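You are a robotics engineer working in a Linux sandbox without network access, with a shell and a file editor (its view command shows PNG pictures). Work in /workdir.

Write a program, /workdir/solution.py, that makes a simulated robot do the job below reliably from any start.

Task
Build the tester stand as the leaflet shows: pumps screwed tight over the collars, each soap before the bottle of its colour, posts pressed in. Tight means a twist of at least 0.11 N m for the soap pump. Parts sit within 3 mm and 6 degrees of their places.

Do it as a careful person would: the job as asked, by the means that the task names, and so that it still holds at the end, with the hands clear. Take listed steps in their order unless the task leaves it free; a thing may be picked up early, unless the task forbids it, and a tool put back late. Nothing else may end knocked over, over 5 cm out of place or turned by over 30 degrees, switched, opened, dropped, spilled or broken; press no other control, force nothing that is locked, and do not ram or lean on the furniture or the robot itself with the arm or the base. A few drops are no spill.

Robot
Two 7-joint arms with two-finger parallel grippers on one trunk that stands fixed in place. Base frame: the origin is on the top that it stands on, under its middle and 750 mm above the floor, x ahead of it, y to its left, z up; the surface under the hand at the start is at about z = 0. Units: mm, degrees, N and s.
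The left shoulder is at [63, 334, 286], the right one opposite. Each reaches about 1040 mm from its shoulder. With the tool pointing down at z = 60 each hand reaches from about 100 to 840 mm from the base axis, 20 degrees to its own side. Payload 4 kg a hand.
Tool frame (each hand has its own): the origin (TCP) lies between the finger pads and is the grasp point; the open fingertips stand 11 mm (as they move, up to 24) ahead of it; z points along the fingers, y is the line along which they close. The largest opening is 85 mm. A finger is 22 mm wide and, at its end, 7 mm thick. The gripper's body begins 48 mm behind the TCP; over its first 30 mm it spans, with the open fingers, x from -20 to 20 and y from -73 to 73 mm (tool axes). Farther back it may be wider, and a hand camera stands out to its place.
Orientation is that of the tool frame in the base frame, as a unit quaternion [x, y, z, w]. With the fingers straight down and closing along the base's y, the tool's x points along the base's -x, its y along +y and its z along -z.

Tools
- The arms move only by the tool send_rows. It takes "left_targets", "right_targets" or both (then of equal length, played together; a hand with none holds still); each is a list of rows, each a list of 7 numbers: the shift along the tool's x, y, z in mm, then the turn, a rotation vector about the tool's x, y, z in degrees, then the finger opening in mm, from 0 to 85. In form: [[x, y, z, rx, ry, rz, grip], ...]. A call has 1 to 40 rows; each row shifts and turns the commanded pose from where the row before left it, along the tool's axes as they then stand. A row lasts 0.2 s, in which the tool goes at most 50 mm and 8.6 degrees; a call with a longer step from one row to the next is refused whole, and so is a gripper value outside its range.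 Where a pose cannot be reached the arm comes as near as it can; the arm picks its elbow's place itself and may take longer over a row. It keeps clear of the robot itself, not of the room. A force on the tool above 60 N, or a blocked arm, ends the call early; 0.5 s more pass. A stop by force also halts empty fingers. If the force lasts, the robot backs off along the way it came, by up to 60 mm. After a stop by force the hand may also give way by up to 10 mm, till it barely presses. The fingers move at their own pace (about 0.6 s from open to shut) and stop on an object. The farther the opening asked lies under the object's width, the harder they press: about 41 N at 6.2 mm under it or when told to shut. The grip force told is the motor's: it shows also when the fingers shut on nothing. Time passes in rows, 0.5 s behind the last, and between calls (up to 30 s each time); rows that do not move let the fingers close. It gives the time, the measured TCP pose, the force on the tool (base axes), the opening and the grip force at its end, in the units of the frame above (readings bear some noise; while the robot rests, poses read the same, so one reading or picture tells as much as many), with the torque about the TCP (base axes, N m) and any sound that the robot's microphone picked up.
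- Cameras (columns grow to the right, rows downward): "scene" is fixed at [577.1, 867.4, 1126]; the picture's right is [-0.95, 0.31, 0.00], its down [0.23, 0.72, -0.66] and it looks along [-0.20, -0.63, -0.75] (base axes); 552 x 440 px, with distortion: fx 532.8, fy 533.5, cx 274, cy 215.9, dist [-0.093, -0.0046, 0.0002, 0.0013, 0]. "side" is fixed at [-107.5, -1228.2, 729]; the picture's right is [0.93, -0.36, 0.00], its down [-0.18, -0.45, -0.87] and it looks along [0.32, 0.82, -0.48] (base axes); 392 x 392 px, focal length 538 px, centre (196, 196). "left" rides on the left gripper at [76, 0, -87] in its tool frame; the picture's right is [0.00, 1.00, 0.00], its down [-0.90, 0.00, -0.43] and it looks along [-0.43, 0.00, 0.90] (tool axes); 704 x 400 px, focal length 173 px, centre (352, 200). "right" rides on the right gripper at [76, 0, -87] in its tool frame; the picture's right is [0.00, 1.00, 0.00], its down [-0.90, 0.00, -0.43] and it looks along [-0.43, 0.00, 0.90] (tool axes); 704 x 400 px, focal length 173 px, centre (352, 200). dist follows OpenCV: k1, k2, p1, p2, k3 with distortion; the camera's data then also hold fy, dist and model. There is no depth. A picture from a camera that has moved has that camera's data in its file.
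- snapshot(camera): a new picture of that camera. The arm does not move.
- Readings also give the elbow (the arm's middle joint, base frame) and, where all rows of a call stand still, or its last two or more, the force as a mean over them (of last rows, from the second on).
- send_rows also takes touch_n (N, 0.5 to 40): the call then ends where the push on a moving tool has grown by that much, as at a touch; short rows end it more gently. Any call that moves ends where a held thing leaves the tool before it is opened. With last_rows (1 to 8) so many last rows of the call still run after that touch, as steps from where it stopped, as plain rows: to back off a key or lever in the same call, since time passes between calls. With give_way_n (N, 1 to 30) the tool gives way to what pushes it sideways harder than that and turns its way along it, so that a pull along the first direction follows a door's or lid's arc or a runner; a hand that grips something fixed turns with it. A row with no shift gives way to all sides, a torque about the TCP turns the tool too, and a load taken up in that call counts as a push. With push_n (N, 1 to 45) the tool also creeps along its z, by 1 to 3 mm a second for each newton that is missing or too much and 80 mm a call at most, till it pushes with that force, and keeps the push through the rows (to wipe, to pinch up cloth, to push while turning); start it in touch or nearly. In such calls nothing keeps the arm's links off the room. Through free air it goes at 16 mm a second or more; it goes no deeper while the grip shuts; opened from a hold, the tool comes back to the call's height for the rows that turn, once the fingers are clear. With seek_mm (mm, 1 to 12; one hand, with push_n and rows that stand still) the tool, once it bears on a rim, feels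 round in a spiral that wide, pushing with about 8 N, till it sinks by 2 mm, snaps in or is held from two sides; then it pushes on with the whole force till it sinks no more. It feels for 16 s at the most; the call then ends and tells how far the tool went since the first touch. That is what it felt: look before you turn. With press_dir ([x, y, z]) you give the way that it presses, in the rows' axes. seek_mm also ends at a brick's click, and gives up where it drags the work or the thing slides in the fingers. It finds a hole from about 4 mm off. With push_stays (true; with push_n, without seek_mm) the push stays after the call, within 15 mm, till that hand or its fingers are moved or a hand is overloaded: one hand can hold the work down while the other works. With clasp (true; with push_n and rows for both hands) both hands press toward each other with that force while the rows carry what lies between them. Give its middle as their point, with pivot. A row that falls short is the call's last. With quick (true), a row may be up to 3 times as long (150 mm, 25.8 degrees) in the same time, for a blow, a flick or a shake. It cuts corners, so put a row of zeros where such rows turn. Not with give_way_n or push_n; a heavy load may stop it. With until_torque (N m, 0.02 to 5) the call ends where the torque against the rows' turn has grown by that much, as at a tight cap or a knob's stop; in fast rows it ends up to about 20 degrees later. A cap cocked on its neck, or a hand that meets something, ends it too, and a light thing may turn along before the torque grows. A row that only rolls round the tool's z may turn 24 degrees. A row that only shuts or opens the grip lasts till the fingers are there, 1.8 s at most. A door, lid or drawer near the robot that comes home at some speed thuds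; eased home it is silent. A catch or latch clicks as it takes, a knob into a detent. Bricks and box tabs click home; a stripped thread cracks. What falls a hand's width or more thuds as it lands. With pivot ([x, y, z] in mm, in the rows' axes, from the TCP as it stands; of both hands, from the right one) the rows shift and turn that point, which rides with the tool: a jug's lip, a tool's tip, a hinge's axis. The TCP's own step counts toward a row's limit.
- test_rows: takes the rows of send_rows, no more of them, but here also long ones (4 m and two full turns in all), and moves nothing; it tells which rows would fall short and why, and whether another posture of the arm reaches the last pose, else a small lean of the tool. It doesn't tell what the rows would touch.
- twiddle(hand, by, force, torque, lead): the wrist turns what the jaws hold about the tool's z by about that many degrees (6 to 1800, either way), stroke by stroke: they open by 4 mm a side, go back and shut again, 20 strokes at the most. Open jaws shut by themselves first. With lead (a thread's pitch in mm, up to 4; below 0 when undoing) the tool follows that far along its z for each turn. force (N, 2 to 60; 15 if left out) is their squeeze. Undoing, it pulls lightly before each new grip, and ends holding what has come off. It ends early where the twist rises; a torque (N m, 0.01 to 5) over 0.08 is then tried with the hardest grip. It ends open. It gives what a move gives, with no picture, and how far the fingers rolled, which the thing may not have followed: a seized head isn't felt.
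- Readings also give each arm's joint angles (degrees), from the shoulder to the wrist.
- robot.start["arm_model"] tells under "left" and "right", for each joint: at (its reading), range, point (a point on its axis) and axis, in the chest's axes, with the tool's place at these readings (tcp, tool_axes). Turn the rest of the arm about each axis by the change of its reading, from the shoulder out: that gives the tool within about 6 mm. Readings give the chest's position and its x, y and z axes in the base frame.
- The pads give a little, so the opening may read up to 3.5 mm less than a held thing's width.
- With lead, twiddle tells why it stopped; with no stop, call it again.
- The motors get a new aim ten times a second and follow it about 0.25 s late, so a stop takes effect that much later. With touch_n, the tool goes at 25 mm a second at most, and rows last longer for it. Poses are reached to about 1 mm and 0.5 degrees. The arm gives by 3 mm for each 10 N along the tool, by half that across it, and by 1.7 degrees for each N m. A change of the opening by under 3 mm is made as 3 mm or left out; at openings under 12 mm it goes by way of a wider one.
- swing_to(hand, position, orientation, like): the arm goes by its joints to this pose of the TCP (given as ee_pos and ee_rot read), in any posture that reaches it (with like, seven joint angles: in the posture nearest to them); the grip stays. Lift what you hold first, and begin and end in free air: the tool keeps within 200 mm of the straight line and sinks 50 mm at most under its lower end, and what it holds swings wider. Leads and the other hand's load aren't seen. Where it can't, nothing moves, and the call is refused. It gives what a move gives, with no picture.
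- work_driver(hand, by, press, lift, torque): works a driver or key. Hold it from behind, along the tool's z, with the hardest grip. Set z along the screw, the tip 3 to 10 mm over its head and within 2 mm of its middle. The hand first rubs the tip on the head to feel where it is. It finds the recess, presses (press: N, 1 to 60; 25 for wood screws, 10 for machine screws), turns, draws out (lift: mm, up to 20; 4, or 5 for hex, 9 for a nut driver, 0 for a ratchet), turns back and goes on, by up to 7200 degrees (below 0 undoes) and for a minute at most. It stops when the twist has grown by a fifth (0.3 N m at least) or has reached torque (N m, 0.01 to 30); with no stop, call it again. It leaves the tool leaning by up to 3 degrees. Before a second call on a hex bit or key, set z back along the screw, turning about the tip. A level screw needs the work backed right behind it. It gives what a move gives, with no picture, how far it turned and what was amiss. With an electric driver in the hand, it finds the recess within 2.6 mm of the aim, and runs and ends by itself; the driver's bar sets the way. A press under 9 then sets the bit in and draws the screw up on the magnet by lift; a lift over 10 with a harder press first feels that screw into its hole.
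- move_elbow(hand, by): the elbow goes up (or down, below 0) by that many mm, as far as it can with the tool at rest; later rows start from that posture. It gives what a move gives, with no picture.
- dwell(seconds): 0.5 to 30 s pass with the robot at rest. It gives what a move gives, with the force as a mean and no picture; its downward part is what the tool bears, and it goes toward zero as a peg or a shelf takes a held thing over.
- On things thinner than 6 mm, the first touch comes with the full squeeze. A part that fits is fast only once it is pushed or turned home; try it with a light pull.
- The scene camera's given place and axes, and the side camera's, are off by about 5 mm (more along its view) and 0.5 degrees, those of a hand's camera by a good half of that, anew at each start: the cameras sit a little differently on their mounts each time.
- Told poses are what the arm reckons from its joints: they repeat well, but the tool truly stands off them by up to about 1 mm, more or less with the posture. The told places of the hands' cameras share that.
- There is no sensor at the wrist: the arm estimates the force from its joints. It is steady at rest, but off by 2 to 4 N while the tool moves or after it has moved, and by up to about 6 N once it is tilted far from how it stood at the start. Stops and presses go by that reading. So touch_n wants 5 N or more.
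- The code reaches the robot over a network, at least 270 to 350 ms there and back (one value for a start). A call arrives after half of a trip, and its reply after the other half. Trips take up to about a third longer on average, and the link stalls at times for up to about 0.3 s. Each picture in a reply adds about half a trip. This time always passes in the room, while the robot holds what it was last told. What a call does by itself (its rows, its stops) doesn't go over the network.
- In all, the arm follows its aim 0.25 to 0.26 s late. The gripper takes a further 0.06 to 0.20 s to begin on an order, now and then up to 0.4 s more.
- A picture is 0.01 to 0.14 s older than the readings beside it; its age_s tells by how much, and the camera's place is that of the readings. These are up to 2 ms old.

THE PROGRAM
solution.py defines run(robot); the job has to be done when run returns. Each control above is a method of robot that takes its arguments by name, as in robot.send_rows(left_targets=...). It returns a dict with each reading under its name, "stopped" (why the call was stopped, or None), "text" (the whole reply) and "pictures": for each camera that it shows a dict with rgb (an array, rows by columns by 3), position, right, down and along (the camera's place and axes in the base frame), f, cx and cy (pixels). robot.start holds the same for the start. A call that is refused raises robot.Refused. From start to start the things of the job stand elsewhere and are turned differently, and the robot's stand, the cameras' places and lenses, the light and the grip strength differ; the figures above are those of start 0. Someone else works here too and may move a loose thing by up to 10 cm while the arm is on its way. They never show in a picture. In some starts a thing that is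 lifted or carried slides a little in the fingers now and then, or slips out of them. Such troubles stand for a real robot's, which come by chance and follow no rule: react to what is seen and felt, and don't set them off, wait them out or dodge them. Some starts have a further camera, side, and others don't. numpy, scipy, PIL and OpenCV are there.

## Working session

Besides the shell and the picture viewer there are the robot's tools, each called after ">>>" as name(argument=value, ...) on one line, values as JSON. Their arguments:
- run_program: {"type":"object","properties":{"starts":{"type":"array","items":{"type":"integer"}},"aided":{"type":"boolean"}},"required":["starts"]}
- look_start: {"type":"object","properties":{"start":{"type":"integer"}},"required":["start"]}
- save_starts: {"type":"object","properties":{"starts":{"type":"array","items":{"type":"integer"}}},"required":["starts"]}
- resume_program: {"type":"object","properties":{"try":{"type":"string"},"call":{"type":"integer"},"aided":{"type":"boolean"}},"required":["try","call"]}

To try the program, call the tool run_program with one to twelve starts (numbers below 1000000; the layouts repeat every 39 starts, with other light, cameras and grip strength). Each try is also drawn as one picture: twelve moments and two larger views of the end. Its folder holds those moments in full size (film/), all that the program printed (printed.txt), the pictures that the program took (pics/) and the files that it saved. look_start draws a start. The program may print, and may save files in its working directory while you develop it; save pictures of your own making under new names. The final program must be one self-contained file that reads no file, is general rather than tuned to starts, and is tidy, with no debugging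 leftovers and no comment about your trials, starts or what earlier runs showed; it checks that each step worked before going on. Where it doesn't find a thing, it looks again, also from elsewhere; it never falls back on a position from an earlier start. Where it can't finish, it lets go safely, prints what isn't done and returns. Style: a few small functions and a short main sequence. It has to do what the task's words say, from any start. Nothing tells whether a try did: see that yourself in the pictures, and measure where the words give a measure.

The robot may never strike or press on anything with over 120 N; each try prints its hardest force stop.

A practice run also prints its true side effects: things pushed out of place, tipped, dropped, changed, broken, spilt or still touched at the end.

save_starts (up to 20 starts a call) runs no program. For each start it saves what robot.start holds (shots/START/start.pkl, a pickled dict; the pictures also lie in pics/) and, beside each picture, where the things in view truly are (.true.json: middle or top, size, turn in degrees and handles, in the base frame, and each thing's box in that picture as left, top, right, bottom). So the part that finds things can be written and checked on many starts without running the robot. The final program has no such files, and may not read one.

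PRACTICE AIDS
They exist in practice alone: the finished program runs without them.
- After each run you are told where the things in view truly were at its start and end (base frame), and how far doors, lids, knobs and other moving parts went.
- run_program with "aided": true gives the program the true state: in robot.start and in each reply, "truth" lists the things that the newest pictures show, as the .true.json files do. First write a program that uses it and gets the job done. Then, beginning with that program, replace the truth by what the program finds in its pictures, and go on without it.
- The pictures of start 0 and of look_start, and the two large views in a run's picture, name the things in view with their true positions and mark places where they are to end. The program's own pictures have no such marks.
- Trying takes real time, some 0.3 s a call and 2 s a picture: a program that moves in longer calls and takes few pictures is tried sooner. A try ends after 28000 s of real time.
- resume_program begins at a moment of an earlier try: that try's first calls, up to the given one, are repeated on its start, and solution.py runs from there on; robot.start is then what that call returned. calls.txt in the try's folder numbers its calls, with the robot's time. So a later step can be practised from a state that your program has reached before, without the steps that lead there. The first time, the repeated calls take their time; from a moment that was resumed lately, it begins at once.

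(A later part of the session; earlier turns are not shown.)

```bash
cd /workdir && cat src/c_things.py src/d_fit.py
```

```text
# ---------------------------------------------------------------- shapes

def circle(radius, z, x=0.0, y=0.0, n=32):
    a = np.linspace(0, 2 * np.pi, n, endpoint=False)
    return np.c_[x + radius * np.cos(a), y + radius * np.sin(a), np.full(n, z)]


def rectangle(half_x, half_y, z, x=0.0, y=0.0):
    return np.array([[1, 1, 0], [-1, 1, 0], [-1, -1, 0], [1, -1, 0]]) * [half_x, half_y, 0] + [x, y, z]


def spread(a, b, spacing):
    """Arrays from a to b, both included, whose points lie at most that far apart."""
    return np.linspace(a, b, int(np.max(norm(b - a, axis=-1)) / spacing) + 2)


class Solid:
    """A convex body between a lower and an upper rim; bevel breaks its edges."""

    def __init__(self, low, high, bevel=0.0):
        self.rims = np.array([low, high])
        self.centre = self.rims.mean((0, 1))
        cuts = 1 - np.eye(3) if len(low) == 4 else np.array([[0, 0, 1], [1, 1, 0]])
        self.corners = np.unique(np.vstack([self.inset(bevel * cut) for cut in cuts]).reshape(-1, 3), axis=0)
        self.planes = np.unique(ConvexHull(self.corners).equations.round(5), axis=0)

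    def inset(self, cut):
        middle = np.concatenate([self.rims.mean(1, keepdims=True)[..., :2], np.full((2, 1, 1), self.centre[2])], -1)
        half = np.abs(self.rims - middle).max(1, keepdims=True)
        return middle + (self.rims - middle) * np.maximum(half - cut, 0.3) / half

    def skin(self, cut, spacing):
        """Points on the sides, which are first drawn in by cut."""
        rims = self.inset(cut)[:, ::1 if self.rims.shape[1] == 4 else 4]
        sides = [spread(rims[:, k - 1], rims[:, k], spacing)[1:] for k in range(rims.shape[1])]
        return spread(*np.vstack(sides).swapaxes(0, 1), spacing).reshape(-1, 3)

    def distance(self, points):
        return (points @ self.planes[:, :3].T + self.planes[:, 3]).max(-1)


def box(z0, z1, half_x, half_y, x=0.0, y=0.0, bevel=0.0):
    return Solid(rectangle(half_x, half_y, z0, x, y), rectangle(half_x, half_y, z1, x, y), bevel)


def cylinder(z0, z1, radius, bevel=0.0):
    return Solid(circle(radius, z0), circle(radius, z1), bevel)


SHAPES = {
    "base": [box(0, 20, 155, 102), box(0, 36, 155, 58.5, y=43.5)],
    "bottle": [box(0, 70, 20, 20, bevel=2), cylinder(70, 92, 10.8)],
    "collar": [cylinder(0, 10, 19, 0.5)],
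    "pump": [cylinder(0, 17, 14.4, 0.7), cylinder(17, 30, 4.2), cylinder(30, 40.5, 10, 0.8),
             box(32, 37, 7.5, 3.3, x=16), cylinder(-18.5, 0, 5.6, 0.8), cylinder(-71.5, -18, 2.3)],
    "dish": [cylinder(0, 18, 27.6, 1)],
    "soap": [cylinder(0, 22, 19.5, 2.5)],
    "holder": [cylinder(57, 61, 20), cylinder(61, 74, 13)],
    "post": [box(90, 140, 11, 8), box(0, 90, 11, 8)],
    "sign": [box(0, 62, 125, 1.5)],
    "foot": [box(0, 5, 40, 20), box(0, 24, 40, 8)],
    "rack": [box(80, 86, 132, 22), box(0, 4, 132, 28), box(0, 86, 2, 22, x=130), box(0, 86, 2, 22, x=-130)],
    "leaflet": [box(0, 3, 100, 210), Solid(rectangle(100, 210, 3), rectangle(2, 210, 264, x=46))],
    "wall": [box(0, 1200, 150, 1400, x=150, y=800)],
    "carton": [box(0, 52, 37.5, 15)],
    "column": [cylinder(0, 230, 48), cylinder(230, 650, 60)],
    "arm": [box(320, 800, 230, 75, x=110)],
    "mast": [cylinder(0, 55, 52), box(55, 102, 95, 34, x=-38),
             Solid(rectangle(25, 18, 100, x=-15), rectangle(30, 18, 900, x=-125))],
    "pads": [box(-25.8, 9.5, 10.25, 3.5, y=y) for y in (-46.3, 46.3)],
}
COLOURS = {"base": "wood", "collar": "red", "pump": "white", "dish": "white", "holder": "steel", "post": "black",
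           "sign": "slate", "foot": "blue", "rack": "blue", "leaflet": "paper", "pads": "dark"}
RIMS = {
    "base": [rectangle(20.7, 20.7, 34.4, x, 19) for x in (-106, -34, 38)]
    + [rectangle(11.4, 8.4, 34.4, x, 79) for x in (-100, 100)]
    + [circle(20.7, 34.6, 112, 19), rectangle(32.8, 19.8, 20.2, 113, -61)],
    "bottle": [circle(8.2, 92)],
    "collar": [circle(11.9, 10)],
}


class Thing:
    """A thing with its pose T, which is None while it isn't found."""

    def __init__(self, kind, T=None, colour=None):
        self.kind, self.T, self.colour, self.solids = kind, T, colour or COLOURS.get(kind), SHAPES[kind]
        self.placed, self.last = False, None
        corners = np.vstack([solid.corners for solid in self.solids])
        self.middle = (corners.min(0) + corners.max(0)) / 2
        self.radius = norm(corners - self.middle, axis=1).max()
        spacing, gap = max(14, self.radius / 5), max(6, self.radius / 20)
        seen = self.solids[:1] if kind == "leaflet" else self.solids
        self.inner = np.vstack([solid.skin(gap / 2, spacing) for solid in seen])
        outer = np.vstack([solid.skin([-gap, -gap, 2], spacing * 1.3) for solid in seen])
        self.outer = outer[np.min([solid.distance(outer) for solid in self.solids], axis=0) > gap / 2]
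        self.skin = np.vstack([solid.skin(0, spacing) for solid in self.solids])
        if kind == "holder":  # its body is a mirror, which pictures hardly show
            self.skin = np.vstack([self.skin, circle(20, 0, n=8)])

    def __repr__(self):
        return self.kind if self.kind in COLOURS else f"{self.colour} {self.kind}"

    @property
    def centre(self):
        return apply(self.T, self.middle)

    def distance(self, points):
        local = apply(inv(self.T), points)
        return np.min([solid.distance(local) for solid in self.solids], axis=0)


def fingertip(opening):
    """How far the fingertips stand ahead of the TCP."""
    return 24.3 - 57.15 * (1 - np.cos(np.arcsin((opening / 2 - 5) / 57.15)))


@cache
def gripper(opening):
    """The hand's solids in the tool frame: eight for the fingers, two for the palm, then what stands farther back."""
    half, tip, knee = opening / 2, fingertip(opening), -60 - 0.3 * opening

    def face(z, inner, outer, half_x):
        return rectangle(half_x, (outer - inner) / 2, z, 0, (outer + inner) / 2)

    faces = [face(tip, half, half + 7.3, 11), face(tip - 36, half, half + 17, 11.5),
             face(tip - 46, half - 1, half + 33, 16), face(knee, 8, 66 + 0.12 * opening, 20), face(-98, 0, 70, 20)]
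    fingers = [Solid(a * [1, side, 1], b * [1, side, 1]) for a, b in zip(faces, faces[1:]) for side in (1, -1)]
    return fingers + [Solid(rectangle(20, 19, -48), rectangle(30, 43, -85)), cylinder(-150, -90, 40),
                      box(-128, -81, 14, 19, x=-43), Solid(rectangle(18, 20, -87, 79), rectangle(30, 20, -125, 68)),
                      box(-170, -128, 22, 48, x=60), cylinder(-350, -150, 46)]


@cache
def hand_skin(opening, width):
    """Points on the hand, with its fingertips both at the opening and nearly closed on the width."""
    solids = gripper(opening)
    tips = [solid.skin(0, 6) for solid in solids[:2] + gripper(min(width + 4, opening))[:2]]
    fronts = [solid.inset([cut, cut, 0]).reshape(-1, 3)[::3] for solid in solids[8:13] for cut in (8, 16)]
    return np.vstack(tips + fronts + [solid.skin(0, 14 if i < 13 else 30) for i, solid in enumerate(solids) if i > 1])


# ---------------------------------------------------------------- fitting shapes to edges

def along_loop(view, T, loop):
    """Points every few pixels along a closed line, with its outward normals in the picture."""
    uv, depth = view.project(apply(T, loop))
    if depth.min() < 15:
        return np.zeros((0, 3)), np.zeros((0, 2))
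    step = np.roll(uv, -1, 0) - uv
    length = norm(step, axis=1) + 1e-9
    turn = np.sign((uv[:, 0] * step[:, 1] - uv[:, 1] * step[:, 0]).sum())
    ends = np.cumsum(length)
    at = np.arange(0.7, ends[-1], np.clip(ends[-1] / 70, 2.0, 7.0))
    i = np.searchsorted(ends, at)
    rest = ((ends[i] - at) / length[i])[:, None]
    points = rest * loop[i] + (1 - rest) * np.roll(loop, -1, 0)[i]
    return points, turn * step[i, ::-1] * [1, -1] / length[i, None]


def outline(thing, view, cover):
    """The visible silhouette and rims: points in the thing's frame, normals, and which are rims."""
    shape = np.zeros(cover.shape, "u1")
    lines = []
    for solid in thing.solids:
        corners = apply(thing.T, solid.corners)
        view.paint(shape, corners, 1)
        hull = cv2.convexHull(view.project(corners)[0].astype("f4"), returnPoints=False)[:, 0]
        lines.append((*along_loop(view, thing.T, solid.corners[hull]), False))
    eye = apply(inv(thing.T), view.T[:3, 3])
    lines += [(*along_loop(view, thing.T, rim), True) for rim in RIMS.get(thing.kind, []) if eye[2] > rim[0, 2] + 20]
    points = np.vstack([line[0] for line in lines] + [np.zeros((1, 3))])
    normals = np.vstack([line[1] for line in lines] + [np.zeros((1, 2))])
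    rim = np.concatenate([np.full(len(line[0]), line[2]) for line in lines] + [[False]])
    world = apply(thing.T, points)
    uv = view.project(world)[0][None]
    keep = normals.any(1) & (rim | (read(shape, uv + 2 * normals)[0] == 0))
    keep &= read(cover, uv, cv2.INTER_NEAREST)[0] < world[:, 2] + 1
    return points[keep], normals[keep], rim[keep]


def find_edges(thing, view, cover, reach):
    """The outline's points and normals, and for each the pixel and strength of the edge next to it."""
    points, normals, rim = outline(thing, view, cover)
    if len(points) < 4:
        return points[:0], normals[:0], normals[:0], np.zeros(0)
    uv = view.project(apply(thing.T, points))[0]
    s = np.arange(-reach - 3, reach + 3.1, 0.5)
    lines = uv[:, None] + s[:, None] * normals[:, None]
    side = (normals[:, ::-1] * [1, -1])[:, None]
    profile = sum(read(view.shade, lines + k * side) for k in (-0.8, 0, 0.8)) / 3
    slope = gaussian_filter1d(profile, 1.5, axis=1, order=1)
    own = read(view.likeness(thing.colour), lines)
    leaves = np.clip(np.roll(own, 4, 1) - np.roll(own, -4, 1), 0, 1)
    strength = norm(slope, axis=2)
    fitting = np.where(rim[:, None], slope.sum(2) > 0, leaves)
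    peak = (strength >= np.roll(strength, 1, 1)) & (strength > np.roll(strength, -1, 1)) & (np.abs(s) <= reach)
    score = peak * np.sqrt(strength) * (0.05 + fitting) * np.exp(-0.5 * (s / reach) ** 2)
    row, best = np.arange(len(uv)), score.argmax(1).clip(1, len(s) - 2)
    a, b, c = (strength[row, best + k] for k in (-1, 0, 1))
    offset = s[best] + 0.25 * np.clip((c - a) / (2 * b - a - c + 1e-9), -1, 1)
    weight = np.minimum(b / 0.025, 1) * np.minimum(0.1 + 2 * fitting[row, best], 1) * (score[row, best] > 0)
    return points, normals, uv + offset[:, None] * normals, weight


def align(sights, place, sigma, reaches):
    """Finds the values x for place(x) at which the (thing, view, cover) sights show their edges best.

    sigma tells how far each value may be off. Returns the share of the outline that was matched.
    """
    sigma = np.array(sigma, float)
    x = np.zeros(len(sigma))
    for reach in reaches:
        place(x * sigma)
        edges = [(t, v, *find_edges(t, v, cover, reach)) for t, v, cover in sights]
        weight = np.concatenate([e[5] for e in edges] + [[]])
        if len(weight) < 10:
            return 0.0

        def miss(y):
            place(y * sigma)
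            return np.concatenate([((v.project(apply(t.T, points))[0] - found) * normals).sum(1)
                                   for t, v, points, normals, found, _ in edges])

        start = miss(x)
        J = np.array([(miss(x + 1e-3 * e) - start) / 1e-3 if wide else 0 * start
                      for e, wide in zip(np.eye(len(x)), sigma)]).T
        step, left = 0 * x, start
        for tolerance in np.geomspace(reach, max(reach / 5, 0.5), 6):
            w = weight / (1 + (left / tolerance) ** 2) ** 2
            step = -np.linalg.solve(J.T @ (J * w[:, None]) + np.eye(len(x)), J.T @ (w * start) + x)
            left = start + J @ step
        x = x + step
    place(x * sigma)
    return float(np.mean(weight * (np.abs(left) < 1.0)))


def refine(thing, covers, sigma, reaches=(6, 4, 2, 2), frame=None):
    """Moves the thing onto its edges; sigma is for shifts and turns in the given frame."""
    frame = pose(thing.centre) if frame is None else frame
    local = inv(frame) @ thing.T

    def place(x):
        thing.T = frame @ twist(x) @ local

    return align([(thing, view, cover) for view, cover in covers.items()], place, sigma, reaches)
```

```bash
cd /workdir && cat src/d_search.py src/e_arm.py
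```

```text
# ---------------------------------------------------------------- searching for things

RANDOM = np.random.default_rng(0)


def support(points, colour, covers):
    """For a 2-d array of points, the share of the views that show the colour there."""
    votes, total = 0.0, 0.03
    for view, cover in covers.items():
        uv, depth = view.project(points)
        weight = 9e4 / ((points - view.T[:3, 3]) ** 2).sum(-1)
        weight *= (depth > 20) & (read(cover, uv, cv2.INTER_NEAREST) < points[..., 2] + 1)
        votes, total = votes + weight * read(view.likeness(colour), uv), total + weight
    return votes / total


def contrast(thing, poses, covers):
    """For a stack of poses, how much more the thing's colour shows inside it than around it."""
    shares = support(apply(poses, np.vstack([thing.inner, thing.outer])), thing.colour, covers)
    return shares[:, :len(thing.inner)].mean(1) - 0.8 * shares[:, len(thing.inner):].mean(1)


def peaks(thing, covers, area, height, count):
    """The places at this height in the area (a grid of 4 mm) where the thing's colour stands out most."""
    field = support(area + height * UP, thing.colour, covers).astype("f4")
    width = np.clip(np.ptp(thing.solids[0].corners, axis=0)[:2].mean() / 2, 12, 100) / 4
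    blob = cv2.GaussianBlur(field, (0, 0), 0.6 * width) - 0.9 * cv2.GaussianBlur(field, (0, 0), 1.8 * width)
    top = (blob == cv2.dilate(blob, np.ones((9, 9)))) & (blob > max(0.03, 0.35 * blob.max()))
    return (area + height * UP)[top][np.argsort(-blob[top])[:count]]


def climb(thing, covers, rest, free):
    """Tries poses about a first guess, ever closer to the best ones.

    free tells how far they may differ in x, y, z, in the turn about the thing's own axis, in pitch and in yaw.
    """
    pivot = pose(apply(rest, thing.solids[0].centre), heading(rest[:3, 1]) - 90)
    x = RANDOM.uniform(-1, 1, (160, 6)) * free
    for share in np.geomspace(0.6, 0.05, 8):
        moves = twist(x * [0, 0, 0, 0, 0, 1]) @ twist(x * [1, 1, 1, 0, 1, 0])
        poses = pivot @ moves @ inv(pivot) @ rest @ twist(x[:, 3:4] * [0, 0, 0, 0, 0, 1])
        score = contrast(thing, poses, covers)
        x = np.tile(x[np.argsort(-score)[:5]], (10, 1))
        x[5:] += RANDOM.normal(size=(45, 6)) * RANDOM.integers(2, size=(45, 6)) * np.minimum(free, 70) * share
    return poses[score.argmax()], score.max()


def nearest(covers, point, count=5):
    """Of the views that have the point in sight, the nearest ones."""
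    def order(view):
        uv, depth = view.project(point[None, None])
        hidden = depth[0, 0] < 20 or read(covers[view], uv)[0, 0] > point[2] + 1
        return norm(view.T[:3, 3] - point) + 500 * hidden
    return {view: covers[view] for view in sorted(covers, key=order)[:count]}


RESTS = {  # how things may rest: the height of their origin, their pitch, and how free both are
    "pump": [(14.4, 90, 2, 8), (45, 60, 25, 25), (86, 0, 2, 8)],
    "post": [(4, 0, 0, 0)], "sign": [(5, 0, 0, 0)],
}


def guesses(thing, covers, area, count=8):
    """Rough poses for the thing in the area."""
    found, slack = [], min(4 + thing.radius ** 2 / 500, 45)
    for height, pitch, rise, lean in RESTS.get(thing.kind, [(0, 0, 0, 0)]):
        rest = pose(height * UP, 0, pitch)
        anchor = apply(rest, thing.solids[0].centre)
        free = [slack, slack, rise, 180 * (pitch > 0), lean, 180]
        found += [climb(thing, nearest(covers, point), shifted(rest, point - anchor), free)
                  for point in peaks(thing, covers, area, anchor[2], count)]
    found.sort(key=lambda f: -f[1])
    return [T for T, score in found[:count] if score > 0.5 * found[0][1]]


def judge(thing, T, covers):
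    """Fits the thing from a rough pose; gives the merit of the fit, from 0 to 1, and the pose."""
    thing = Thing(thing.kind, T, thing.colour)
    near, free = nearest(covers, thing.centre), T[2, 2] < 0.9999
    match = refine(thing, near, [4, 4, 4 * free, 5 * free, 5 * free, 6], (8, 5, 3, 2, 2))
    return match * max(contrast(thing, thing.T[None], near)[0], 0), thing.T


# ---------------------------------------------------------------- the arms

UPPER_ARM, FOREARM, HAND_LENGTH = 420.8, 314.3, 309.3
DOWN = np.diag([1.0, -1.0, -1.0, 1.0])
CAMERA = np.array([76.0, 0.0, -87.0])
LOWEST = np.array([-150, -120, -FAR, 18, -115, 7, -168])
HIGHEST = np.array([150, 120, FAR, 143, 115, 113, 168])


def tool(position, yaw, tilt=0.0):
    """The tool pointing down with its camera toward yaw; tilt leans its back end toward the camera's side."""
    return pose(position, yaw, tilt) @ DOWN


def line(A, B, step=45.0, turn=8.0):
    """Poses on the straight way from A to B, without A."""
    spin = Rotation.from_matrix(A[:3, :3].T @ B[:3, :3]).as_rotvec(degrees=True)
    shift = B[:3, 3] - A[:3, 3]
    n = int(max(norm(shift) / step, norm(spin) / turn)) + 1
    return [shifted(A @ twist(np.r_[0, 0, 0, spin * k / n]), shift * k / n) for k in range(1, n + 1)]


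class Arm:
    """An arm with its tool's pose T; what it holds has the pose hold in the tool frame."""

    def __init__(self, robot, hand):
        self.robot, self.hand, self.side = robot, hand, 1 if hand == "left" else -1
        self.shoulder = np.array([*robot.start["arm_model"][hand]["point"][0][:2], robot.start["chest position"][2]])
        self.column = Thing("column", pose(self.shoulder * [1, 1, 0]))
        self.opening, self.held, self.hold, self.rest, self.mishaps = 85.0, None, None, None, []
        self.lens, self.white = np.eye(4), table_colour(robot.start["pictures"][hand]["rgb"])
        self.note(robot.start)

    def note(self, reading):
        self.reading = reading
        self.T = pose(self.told("ee_pos"))
        self.T[:3, :3] = Rotation.from_quat(self.told("ee_rot")).as_matrix()
        if self.held:
            self.held.T = self.T @ self.hold

    def told(self, name):
        return np.array(self.reading[f"{self.hand}_{name}"])

    def call(self, control, **arguments):
        try:
            self.note(getattr(self.robot, control)(**arguments))
        except self.robot.Refused as refusal:
            raise Trouble(f"the {self.hand} arm refused a move: {refusal}") from None
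        return self.reading["stopped"]

    def look(self):
        picture = self.robot.snapshot(camera=self.hand)["pictures"][self.hand]
        view = View(picture, table_colour(picture["rgb"], self.white))
        view.arm, view.tool, view.T = self, self.T, view.told @ self.lens
        view.mask_hand(round(float(self.told("width"))))
        return view

    def posture(self, T):
        """For poses of the tool, with the elbow up: the joint angles, the elbow and the wrist."""
        wrist = T[..., :3, 3] - HAND_LENGTH * T[..., :3, 2]
        d = wrist - self.shoulder
        span, turn = norm(d, axis=-1), np.arctan2(d[..., 1], d[..., 0])
        bend = np.arccos(np.clip((span ** 2 - UPPER_ARM ** 2 - FOREARM ** 2) / (2 * UPPER_ARM * FOREARM), -1, 1))
        lean = np.arccos(d[..., 2] / span) - np.arctan2(FOREARM * np.sin(bend), UPPER_ARM + FOREARM * np.cos(bend))
        elbow = self.shoulder + UPPER_ARM * np.stack(
            [np.sin(lean) * np.cos(turn), np.sin(lean) * np.sin(turn), np.cos(lean)], -1)
        forearm = Rotation.from_euler("ZY", np.stack([turn, lean + bend], -1)).as_matrix()
        R = np.swapaxes(forearm, -1, -2) @ T[..., :3, :3]
        swivel, nod = np.arctan2(R[..., 1, 2], R[..., 0, 2]), np.arccos(np.clip(R[..., 2, 2], -1, 1))
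        spin = np.arctan2(R[..., 0, 1] - R[..., 1, 0], -R[..., 0, 0] - R[..., 1, 1])
        joints = [-self.side * turn, lean, 0 * turn, bend, self.side * swivel, nod, self.side * (spin - swivel)]
        return np.degrees(np.stack(joints, -1)), elbow, wrist

    def ease(self, T):
        """How many degrees the joints stay off their limits; below 0 the pose is out of reach."""
        q = self.posture(T)[0]
        return np.minimum(HIGHEST - q, q - LOWEST).min(-1)

    def follow(self, path, **options):
        """Sends the tool along the poses; tells why it was stopped, if it was."""
        poses = [self.T] + [T for A, B in zip([self.T, *path], path) for T in line(A, B, 49, 8.4)]
        steps = inv(poses[:-1]) @ poses[1:]
        turns = Rotation.from_matrix(steps[:, :3, :3]).as_rotvec(degrees=True)
        rows = np.c_[steps[:, :3, 3], turns, np.full(len(steps), self.opening)].tolist()
        for first in range(0, len(rows), 40):
            stopped = self.call("send_rows", **{self.hand + "_targets": rows[first:first + 40]}, **options)
            if self.held and self.told("width") < self.width - 2.5:
                lost, self.held = self.held, None
                lost.last, lost.T = lost.centre, None
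                raise Trouble(f"the {lost} slipped out of the fingers")
            if stopped:
                return stopped
        return None

    def move(self, T, step=45.0, **options):
        return self.follow(line(self.T, T, step), **options)

    def off(self, T):
        return norm(self.T[:3, 3] - T[:3, 3])

    def grip(self, opening):
        self.opening, self.held = min(opening, 85.0), None
        self.follow([self.T])
        self.width = float(self.told("width"))

    def swing(self, T):
        self.call("swing_to", hand=self.hand, position=T[:3, 3].tolist(), like=self.posture(T)[0].tolist(),
                  orientation=Rotation.from_matrix(T[:3, :3]).as_quat().tolist())

    def raise_elbow(self):
        sag = self.posture(self.T)[1][2] - self.told("elbow")[2]
        if sag > 20:
            self.call("move_elbow", hand=self.hand, by=float(sag))

    def polar(self, T):
        """The wrist's bearing and distance from the shoulder, the tool's height, its lean and its spin."""
        d = T[:3, 3] - HAND_LENGTH * T[:3, 2] - self.shoulder
        R = pose(yaw=-heading(d)) @ T @ DOWN
        lean = Rotation.from_matrix((R @ pose(yaw=-spin_of(R)))[:3, :3]).as_rotvec(degrees=True)
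        return np.array([heading(d), norm(d[:2]), T[2, 3], lean[0], lean[1], spin_of(R)])

    def from_polar(self, values):
        """The pose, or the stack of poses, for such values."""
        bearing, distance, height, lean_x, lean_y, spin = np.array(values, float).T[..., None]
        turn = np.array([0, 0, 0, 0, 0, 1])
        T = twist(bearing * turn) @ twist(np.concatenate([distance, 0 * spin, height, lean_x, lean_y, 0 * spin], -1))
        T = T @ twist(spin * turn) @ DOWN
        return shifted(T, (self.shoulder + HAND_LENGTH * T[..., :3, 2]) * [1, 1, 0])

    def arc(self, a, b):
        """Poses from the polar values a to b, some 10 mm apart."""
        d = b - a
        length = norm([np.radians(d[0]) * max(a[1], b[1]), d[1], d[2]]) + np.radians(norm(d[3:5])) * HAND_LENGTH
        n = max(length / 10.5, (abs(d[0] + d[5]) + norm(d[3:5])) / 2, abs(d[0]) / 2)
        return self.from_polar(np.linspace(a, b, int(n) + 2))
```

```bash
cd /workdir && cat src/f_plan.py src/g_world.py
```

```text
# ---------------------------------------------------------------- keeping clear

class Relief:
    """The heights of things on a grid over the table."""
    CELL, CORNER, SIZE = 1.5, np.array([-450, -1150]), np.array([950, 1500])

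    def __init__(self, things):
        self.tall = [thing for thing in things if thing.centre[2] > 120 and thing.radius > 150]
        self.maps = {0: np.zeros(self.SIZE, "f4")}
        for thing in things:
            for solid in thing.solids:
                self.add(thing.T, solid)

    def cells(self, points):
        return np.clip(((points[..., :2] - self.CORNER) / self.CELL + 0.5).astype(int), 0, self.SIZE - 1)

    def add(self, T, solid):
        cells = self.cells(apply(T, solid.corners))
        window = tuple(slice(low, high + 1) for low, high in zip(cells.min(0), cells.max(0)))
        places = np.dstack(np.mgrid[window]) * self.CELL + self.CORNER - T[:2, 3]
        normals = solid.planes[:, :3] @ T[:3, :3].T + 1e-7
        z = T[2, 3] - (places @ normals[:, :2].T + solid.planes[:, 3]) / normals[:, 2]
        top, bottom = z[..., normals[:, 2] > 0].min(-1), z[..., normals[:, 2] < 0].max(-1)
        self.maps[0][window] = np.maximum(self.maps[0][window], np.where(top > bottom, top, 0))

    def gaps(self, points, margins):
        """For each margin, how far each set of points stays above all that is within this margin beside them."""
        cells = self.cells(points) @ [self.SIZE[1], 1]
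        for margin in set(margins) - set(self.maps):
            size = 2 * round(margin / self.CELL) + 1
            self.maps[margin] = cv2.dilate(self.maps[0], cv2.getStructuringElement(cv2.MORPH_ELLIPSE, (size, size)))
        return np.array([(points[..., 2] - self.maps[margin].take(cells)).min(-1) for margin in margins])

    def elbow_room(self, arm, poses):
        """For a stack of tool poses, how far the arm's links stay from the tall things."""
        _, elbow, wrist = arm.posture(poses)
        links = np.vstack([np.linspace(elbow, wrist, 6), np.linspace(arm.shoulder, elbow, 4)[1:3]])
        return np.min([thing.distance(links).min(0) for thing in self.tall if thing is not arm.column], axis=0) - 50


def strain(arm, relief, poses, skin):
    """How awkward each tool pose is; infinite where it is out of reach or the hand would meet something."""
    flat = poses.reshape(-1, 4, 4)
    ease = np.minimum(arm.ease(flat), arm.ease(shifted(flat, 70 * UP)))
    lean = 180 - lean_of(flat)
    cost = 2 * ramp(ease, 25, 0) ** 2 + (lean / 45) ** 2 + (arm.posture(flat)[0][:, 6] / 300) ** 2
    cost[(ease < 0) | (lean > 92)] = np.inf
    for T in arm.mishaps:
        cost += 1.5 * (norm((flat - T)[:, :2, 3], axis=1) < 40) * (norm((flat - T)[:, :3, :3], axis=(1, 2)) < 0.6)
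    within = np.flatnonzero(cost < np.inf)
    for part in np.array_split(within, len(within) // 300 + 1) if len(within) else []:
        near = relief.gaps(apply(flat[part], skin), (1.5, 4.5, 9)) < 0.5
        room = relief.elbow_room(arm, flat[part])
        cost[part] += np.where(near[0] | (room < 0), np.inf, 1.5 * near[1] + 0.5 * near[2] + ramp(room, 40, 0))
    return cost.reshape(poses.shape[:-2])


def route(arm, relief, start, goal, skin, floor):
    """Poses from above the start to above the goal, as low as is safe; None where there is no way."""
    a, b = arm.polar(start), arm.polar(goal)
    for radius in (None, 420, 230):
        stops = [a] + [np.array([p[0], radius, p[2], 0, 0, p[5]]) for p in (a, b) if radius] + [b]
        path = np.vstack([arm.arc(p, q) for p, q in zip(stops, stops[1:])])
        steps = np.abs(np.subtract.outer(*[np.arange(len(path))] * 2))
        for gap in relief.gaps(apply(path, skin), (15, 4.5, 1.5)):
            need = np.maximum(path[:, 2, 3] + np.maximum(25 - gap, 0), floor)
            raised = path.copy()
            raised[:, 2, 3] = (need - 5 * np.maximum(steps - 4, 0)).max(1)
            smooth = np.abs(np.diff(arm.posture(raised)[0], axis=0)).max() < 20
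            if smooth and arm.ease(raised).min() > -4 and relief.elbow_room(arm, raised).min() > -5:
                return [raised[0], *raised[:-1:4], raised[-1]]
    return None


# ---------------------------------------------------------------- choosing grasps

GRIPS = {  # the height of the pinch, how far the tips reach past it, the width there, and its price
    "bottle": [(56, 8, 40, 0), (84, 8, 21.6, 2.5)],
    "collar": [(5, 3.5, 38, 0), (7, 3.5, 38, 0.7), (8.5, 3.5, 38, 2)],
    "pump": [(11, 6.5, 28.7, 0), (-13, 5, 11.2, 2), (-35, 4, 4.6, 3)],
    "dish": [(10, 5, 55, 0), (14, 4.5, 55, 0.1), (16.5, 4.5, 55, 1)],
    "soap": [(10, 5.5, 39, 0), (18.5, 4.5, 39, 0.1), (20.5, 4.5, 39, 1.5)],
    "holder": [(45, 9, 40, 0)], "post": [(125, 10, 16, 0)], "sign": [(52, 10, 3, 0)],
}
PERIODS = {"bottle": 90, "post": 180, "sign": 180}  # after how many degrees a thing looks the same; the rest is round
TILTS = np.array([-90, -70, -55, -45, -37, -30, -20, -10, 0, 10, 20, 30, 37, 45, 55, 70, 90])
Plan = namedtuple("Plan", "cost arm pick put goal width")
NO_PLAN = Plan(np.inf, *[None] * 5)


def grasps(kind, grip):
    """The tool's poses on a thing, one for each tilt; a shallow grip uses the pads' lower corner."""
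    height, depth, width, _ = grip
    slides = np.clip(TILTS / 5, -5, 5) * (depth < 6 and kind != "pump")
    return np.array([tool(height * UP, 0, tilt) @ pose([-slide, 0, depth - fingertip(width)])
                     for tilt, slide in zip(TILTS, slides)])


def turned(kind, T):
    """The poses that are as good as T; of a lying thing, those with its y axis level."""
    period = PERIODS.get(kind, 15)
    if lean_of(T) < 25:
        return T @ twist(np.arange(0, 360, period)[:, None] * [0, 0, 0, 0, 0, 1])
    level = heading(T[2])
    level = period * round(level / period) if kind in PERIODS else level
    return np.array([T @ pose(yaw=level + turn) for turn in (0, 180)])


def openings(kind, width):
    """How far the fingers open to take a thing and to let it go."""
    return width + 10, 54 if kind == "pump" and width > 20 else width + 7


def holds(arm, relief, thing, poses, letting_go):
    """For each of the thing's poses and each grasp: the cost of the tool's best turn, and its pose."""
    turns = np.array([turned(thing.kind, T) for T in poses])
    costs, tools = [], []
    for grip in GRIPS[thing.kind]:
        skin = hand_skin(openings(thing.kind, grip[2])[letting_go], grip[2])
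        options = turns[:, None] @ grasps(thing.kind, grip)[:, None]
        cost = strain(arm, relief, options, skin) + grip[3] / 2
        if poses[0] is thing.T:
            within = cost < np.inf
            cost[within] += np.where(Relief([thing]).gaps(apply(options[within], skin), [0])[0] < 0, np.inf, 0)
            cost += 0.1 * norm(options[..., :3, :3] - arm.T[:3, :3], axis=(-2, -1))
        costs.append(cost.min(-1))
        tools.append(np.take_along_axis(options, cost.argmin(-1)[..., None, None, None], 2)[:, :, 0])
    return np.hstack(costs), np.hstack(tools)


def best_plan(world, thing, goals, onward=0.0, ignored=()):
    """The easiest way to carry the thing to one of the goals; onward is what each of them costs later."""
    best = NO_PLAN
    for arm in sorted(world.arms, key=lambda arm: arm is not world.active):
        relief = world.relief(arm, [thing, *ignored])
        pick_cost, picks = holds(arm, relief, thing, [thing.T], False)
        if pick_cost.min() > best.cost:
            continue
        put_cost, puts = holds(arm, relief, thing, goals, True)
        cost = pick_cost + put_cost + np.reshape(onward, (-1, 1)) + 0.4 * (arm is not world.active)
        if thing.kind == "pump":  # the camera is to see the tube
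            cost += 1.5 * np.tile(TILTS < 0, len(GRIPS["pump"]))
        for goal, grasp in zip(*np.unravel_index(np.argsort(cost, None)[:5], cost.shape)):
            pick, put, width = picks[0, grasp], puts[goal, grasp], GRIPS[thing.kind][grasp // len(TILTS)][2]
            legs = (arm.T, pick), (pick, put)
            if cost[goal, grasp] < best.cost and all(route(arm, relief, *leg, hand_skin(85, 85), 0) for leg in legs):
                best = Plan(cost[goal, grasp], arm, pick, put, goals[goal], width)
    return best


def free_poses(world, thing):
    """Poses in which the thing can be left on free spots of the table."""
    if thing.kind == "sign":
        return likely_poses(world, thing, {})
    spots = apply(world.table, np.mgrid[-700:-200:35.0, 90:1120:35.0, 0:1.0].reshape(3, -1).T)
    room = np.min([other.distance(spots + 8 * UP) for other in world.known([thing]) if other.kind != "holder"]
                  + [norm(spots - other.centre, axis=1) - 50 for other in world.known([thing]) if other.kind == "holder"],
                  axis=0) - (thing.radius if thing.kind == "pump" else 28)
    liking = np.minimum(room, 70) - norm(spots - world.base.centre, axis=1) / 20
    chosen = []
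    for i in np.argsort(-liking):
        if room[i] > 15 and len(chosen) < 10 and all(norm(spots[i] - spot) > 100 for spot in chosen):
            chosen.append(spots[i])
    if thing.kind == "pump":
        return [pose(spot + 14.4 * UP, yaw, 90) @ pose(15 * UP) for spot in chosen for yaw in range(0, 360, 45)]
    return [pose(spot, yaw) for spot in chosen for yaw in range(0, PERIODS.get(thing.kind, 1), 30)]


def relay_plan(world, thing, goal, ignored=()):
    """The easiest way to set the thing down where it can be taken better."""
    poses, onward = free_poses(world, thing), []
    if not poses or thing.kind == "sign":
        return NO_PLAN
    for arm in world.arms:
        relief = world.relief(arm, [thing])
        onward.append((holds(arm, relief, thing, poses, False)[0] + holds(arm, relief, thing, [goal], True)[0]).min(1))
    return best_plan(world, thing, poses, np.minimum(np.min(onward, axis=0), 15) + 2, ignored)


# ---------------------------------------------------------------- knowing the table

SCENTS = ("yellow", "pink", "teal")
LEAST_MERIT = {"base": 0.4, "leaflet": 0.2, "rack": 0.2, "post": 0.07, "foot": 0.1, "sign": 0.08, "carton": 0.15,
               "bottle": 0.12, "dish": 0.3, "holder": 0.3, "soap": 0.3, "collar": 0.25, "pump": 0.22}
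STOCK = ([("base", None), ("leaflet", None), ("leaflet", None), ("rack", None), ("post", None), ("post", None),
          ("foot", None), ("sign", None)] + [("carton", colour) for colour in ("purple", "green", "orange")] * 2
         + [("bottle", colour) for colour in SCENTS] + [("dish", None)] * 3 + [("holder", None)]
         + [("soap", colour) for colour in SCENTS] + [("collar", None)] * 3 + [("pump", None)] * 3)


class World:
    def __init__(self, robot):
        self.arms, self.active = [Arm(robot, hand) for hand in HANDS], None
        self.table = find_table([View(p, table_colour(p["rgb"])) for p in robot.start["pictures"].values()])
        self.wall = Thing("wall", self.table)
        self.things = [Thing(kind, None, colour) for kind, colour in STOCK]
        self.things += [self.wall, Thing("mast", np.eye(4))] + [arm.column for arm in self.arms]
        self.base = self.things[0]

    def known(self, but=()):
        return [thing for thing in self.things if thing.T is not None and thing not in but]

    def loose(self):
        return [thing for thing in self.things if thing.kind in GRIPS and not thing.placed]

    def relief(self, arm, but=()):
        """What is in the way of this arm while the other one rests."""
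        resting = [Thing("arm", pose(other.column.T[:3, 3], other.polar(other.rest)[0]))
                   for other in self.arms if other is not arm and other.rest is not None]
        return Relief(self.known(but) + resting)

    def covers(self, views, *but):
        return {view: view.cover(self.known(but)) for view in views}

    def area(self, centre=None, half=0):
        """A grid over the part of the table that belongs to the job, or over a square of it."""
        low, high = np.array([-760, 10]), np.array([-10, 1230])
        if centre is not None:
            middle = np.clip(apply(inv(self.table), centre)[:2], low, high)
            low, high = np.maximum(low, middle - half), np.minimum(high, middle + half)
        return apply(self.table, np.mgrid[low[0]:high[0]:4.0, low[1]:high[1]:4.0, 0:1.0][..., 0].transpose(1, 2, 0))


def likely_poses(world, thing, covers):
    """Where a thing is to be expected by its kind."""
    holders = {other.kind: other.T for other in world.known()}
    if thing.kind == "post" and "rack" in holders:
        return [holders["rack"] @ pose([x, 0, 4]) for x in (-104, -58, 58, 104)]
    if thing.kind == "sign" and "foot" in holders:
        return [holders["foot"] @ pose([0, 0, 5])]
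    if thing.kind == "leaflet":
        rests = [world.table @ pose([-100, y, 0]) for y in range(300, 1600, 200)]
        return [climb(thing, nearest(covers, T[:3, 3]), T, [30, 120, 0, 0, 0, 4])[0] for T in rests]
    return []


def find(world, thing, views, area):
    """Finds the thing in the views, where it was or else in the area; tells whether it did."""
    covers, least = world.covers(views, thing), LEAST_MERIT[thing.kind]
    fits = [judge(thing, T, covers) for T in ([thing.T] if thing.T is not None else likely_poses(world, thing, covers))]
    if max([merit for merit, _ in fits], default=0) < min(1.8 * least, 0.45) and thing.kind != "leaflet":
        rough = guesses(thing, covers, area)
        fits += [judge(thing, T, covers) for T in rough + [T @ pose(yaw=180) for T in rough if thing is world.base]]
    merit, T = max(fits, key=lambda fit: fit[0], default=(0, None))
    note("find", thing, merit, T, "moved", norm(T[:3, 3] - thing.T[:3, 3]) if T is not None and thing.T is not None else None, len(fits))
    thing.last = thing.last if thing.T is None else thing.centre
    thing.T = T if merit > least else None
    return merit > least


def calibrate(world, views):
    """Finds how each hand's camera truly sits, from the finger pads and, once it is known, the base."""
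    base = world.base.T
    sights = [(Thing("pads", view.tool), view, view.rim - FAR * (view.rim == 0)) for view in views]
    if base is not None:
        sights += [(world.base, view, cover) for view, cover in world.covers(views, world.base).items()
                   if norm(view.T[:3, 3] - base[:3, 3]) < 620]

    def place(x):
        for arm, offset in zip(world.arms, x[:12].reshape(2, 6)):
            arm.lens = twist(offset)
        for view in views:
            view.T = view.told @ view.arm.lens
        if base is not None:
            world.base.T = base @ pose([x[12], x[13], 0], x[14])

    align(sights, place, [4, 4, 6, *[0.01 if base is None else 0.35] * 3] * 2 + [5, 5, 2], (14, 10, 6, 4, 3, 2, 2))
    for view in views:
        view.mask_hand(85)


def travel(world, arm, goal, floor=150):
    """Takes the hand up and over to above the goal; the other arm is first sent to rest."""
    if world.active not in (None, arm):
        travel(world, world.active, world.active.rest)
    world.active = arm
    arm.raise_elbow()
    opening = round(max(float(arm.told("width")), arm.opening))
    skin = hand_skin(opening, opening)
    if arm.held:
        skin = np.vstack([skin, apply(arm.hold, arm.held.skin)])
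    path = route(arm, world.relief(arm, [arm.held]), arm.T, goal, skin, floor)
    if path is None:
        raise Trouble(f"there is no way for the {arm.hand} arm")
    stopped = arm.follow(line(arm.T, path[0], 20 if arm.held else 45) + path)
    if stopped or arm.off(path[-1]) > 12:
        raise Trouble(f"the {arm.hand} arm did not get to its goal: {stopped}")


def vantage(world, point, height):
    """The arm and the tool pose that bring a camera most easily to this height above the point."""
    spots = point * [1, 1, 0] + np.vstack([[height * UP]] + [circle(radius, height, n=8) for radius in (70, 150, 260)])
    best = []
    for arm in world.arms:
        poses = np.array([[tool(spot, heading(spot - arm.shoulder) + spin) @ pose(-CAMERA) for spin in (0, -70, 70)]
                          for spot in spots])
        cost = strain(arm, world.relief(arm), poses, hand_skin(85, 85) * [1.2, 1.2, 1])
        cost += norm((spots - point)[:, :2], axis=1)[:, None] / 100 + abs(norm((point - arm.shoulder)[:2]) - 480) / 500
        best.append((cost.min(), arm, poses.reshape(-1, 4, 4)[cost.argmin()]))
    return min(best, key=lambda option: option[0])[1:]


def look_around(world, points, height):
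    """Pictures from above those of the points that a hand gets to."""
    stops, views = [vantage(world, point, height) for point in points], []
    stops.sort(key=lambda stop: (stop[0] is not world.active, stop[0].side * stop[0].polar(stop[1])[0] * -1))
    for arm, T in stops:
        try:
            arm.opening = arm.opening if arm.held else 85.0
            travel(world, arm, T, height - 87)
            views.append(arm.look())
        except Trouble as trouble:
            note(trouble)
    return views


def wake(world):
    """Brings each arm into its elbow-up posture and chooses where it rests."""
    for arm in world.arms:
        bearing, distance = arm.polar(arm.T)[:2]
        home = arm.from_polar([bearing, min(distance, 380), 340, 0, 0, 0])
        above = shifted(arm.T, UP * max(340 - arm.T[2, 3], 0))
        arm.follow(line(arm.T, above) + line(above, shifted(above, home[:3, 3] - above[:3, 3])))
        arm.swing(home)
        aside = heading(world.table[:, 0]) + arm.side * np.arange(75, -120, -15)
        rests = arm.from_polar([[bearing, 240, 340, 0, 0, 0] for bearing in aside])
        relief, skin = world.relief(arm), hand_skin(85, 85) * [1.3, 1.3, 1]
        arm.rest = next((T for T in rests if route(arm, relief, arm.T, T, skin, 340)), home)
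        travel(world, arm, arm.rest)


def survey(world, distances=(180, 480), first=130, height=425):
    """Looks the table over in rows at these distances from the wall and searches for all that isn't known."""
    points = [apply(world.table, np.array([-x, y, 0.0])) for y in range(first, 1200, 240) for x in distances]
    views = look_around(world, points, height)
    if world.base.T is None:
        calibrate(world, views)
        world.table = world.wall.T = find_table(views)
        if find(world, world.base, views, world.area()):
            calibrate(world, views)
    for thing in world.things + world.loose():
        if thing.T is None:
            find(world, thing, views, world.area())


def review(world, point):
    """Looks from several sides at the surroundings of a point and finds the loose things there anew."""
    views = look_around(world, point + np.vstack([circle(120, 0, n=4), [0, 0, 0]]), 320)
    near = [thing for thing in world.loose() if thing.T is None or norm((thing.centre - point)[:2]) < 160]
    for thing in sorted(near, key=lambda thing: thing.T is None) + near:
        find(world, thing, views, world.area(point, 260))


def search(world, things):
    """Searches till the things are known: first where they were last, then all over the table."""
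    for thing in things:
        if thing.T is None and thing.last is not None:
            review(world, thing.last)
    for rows in [((180, 480), 130, 425), ((80, 330, 580), 60, 370), ((220, 420, 640), 180, 330)]:
        if any(thing.T is None for thing in things):
            survey(world, *rows)
```

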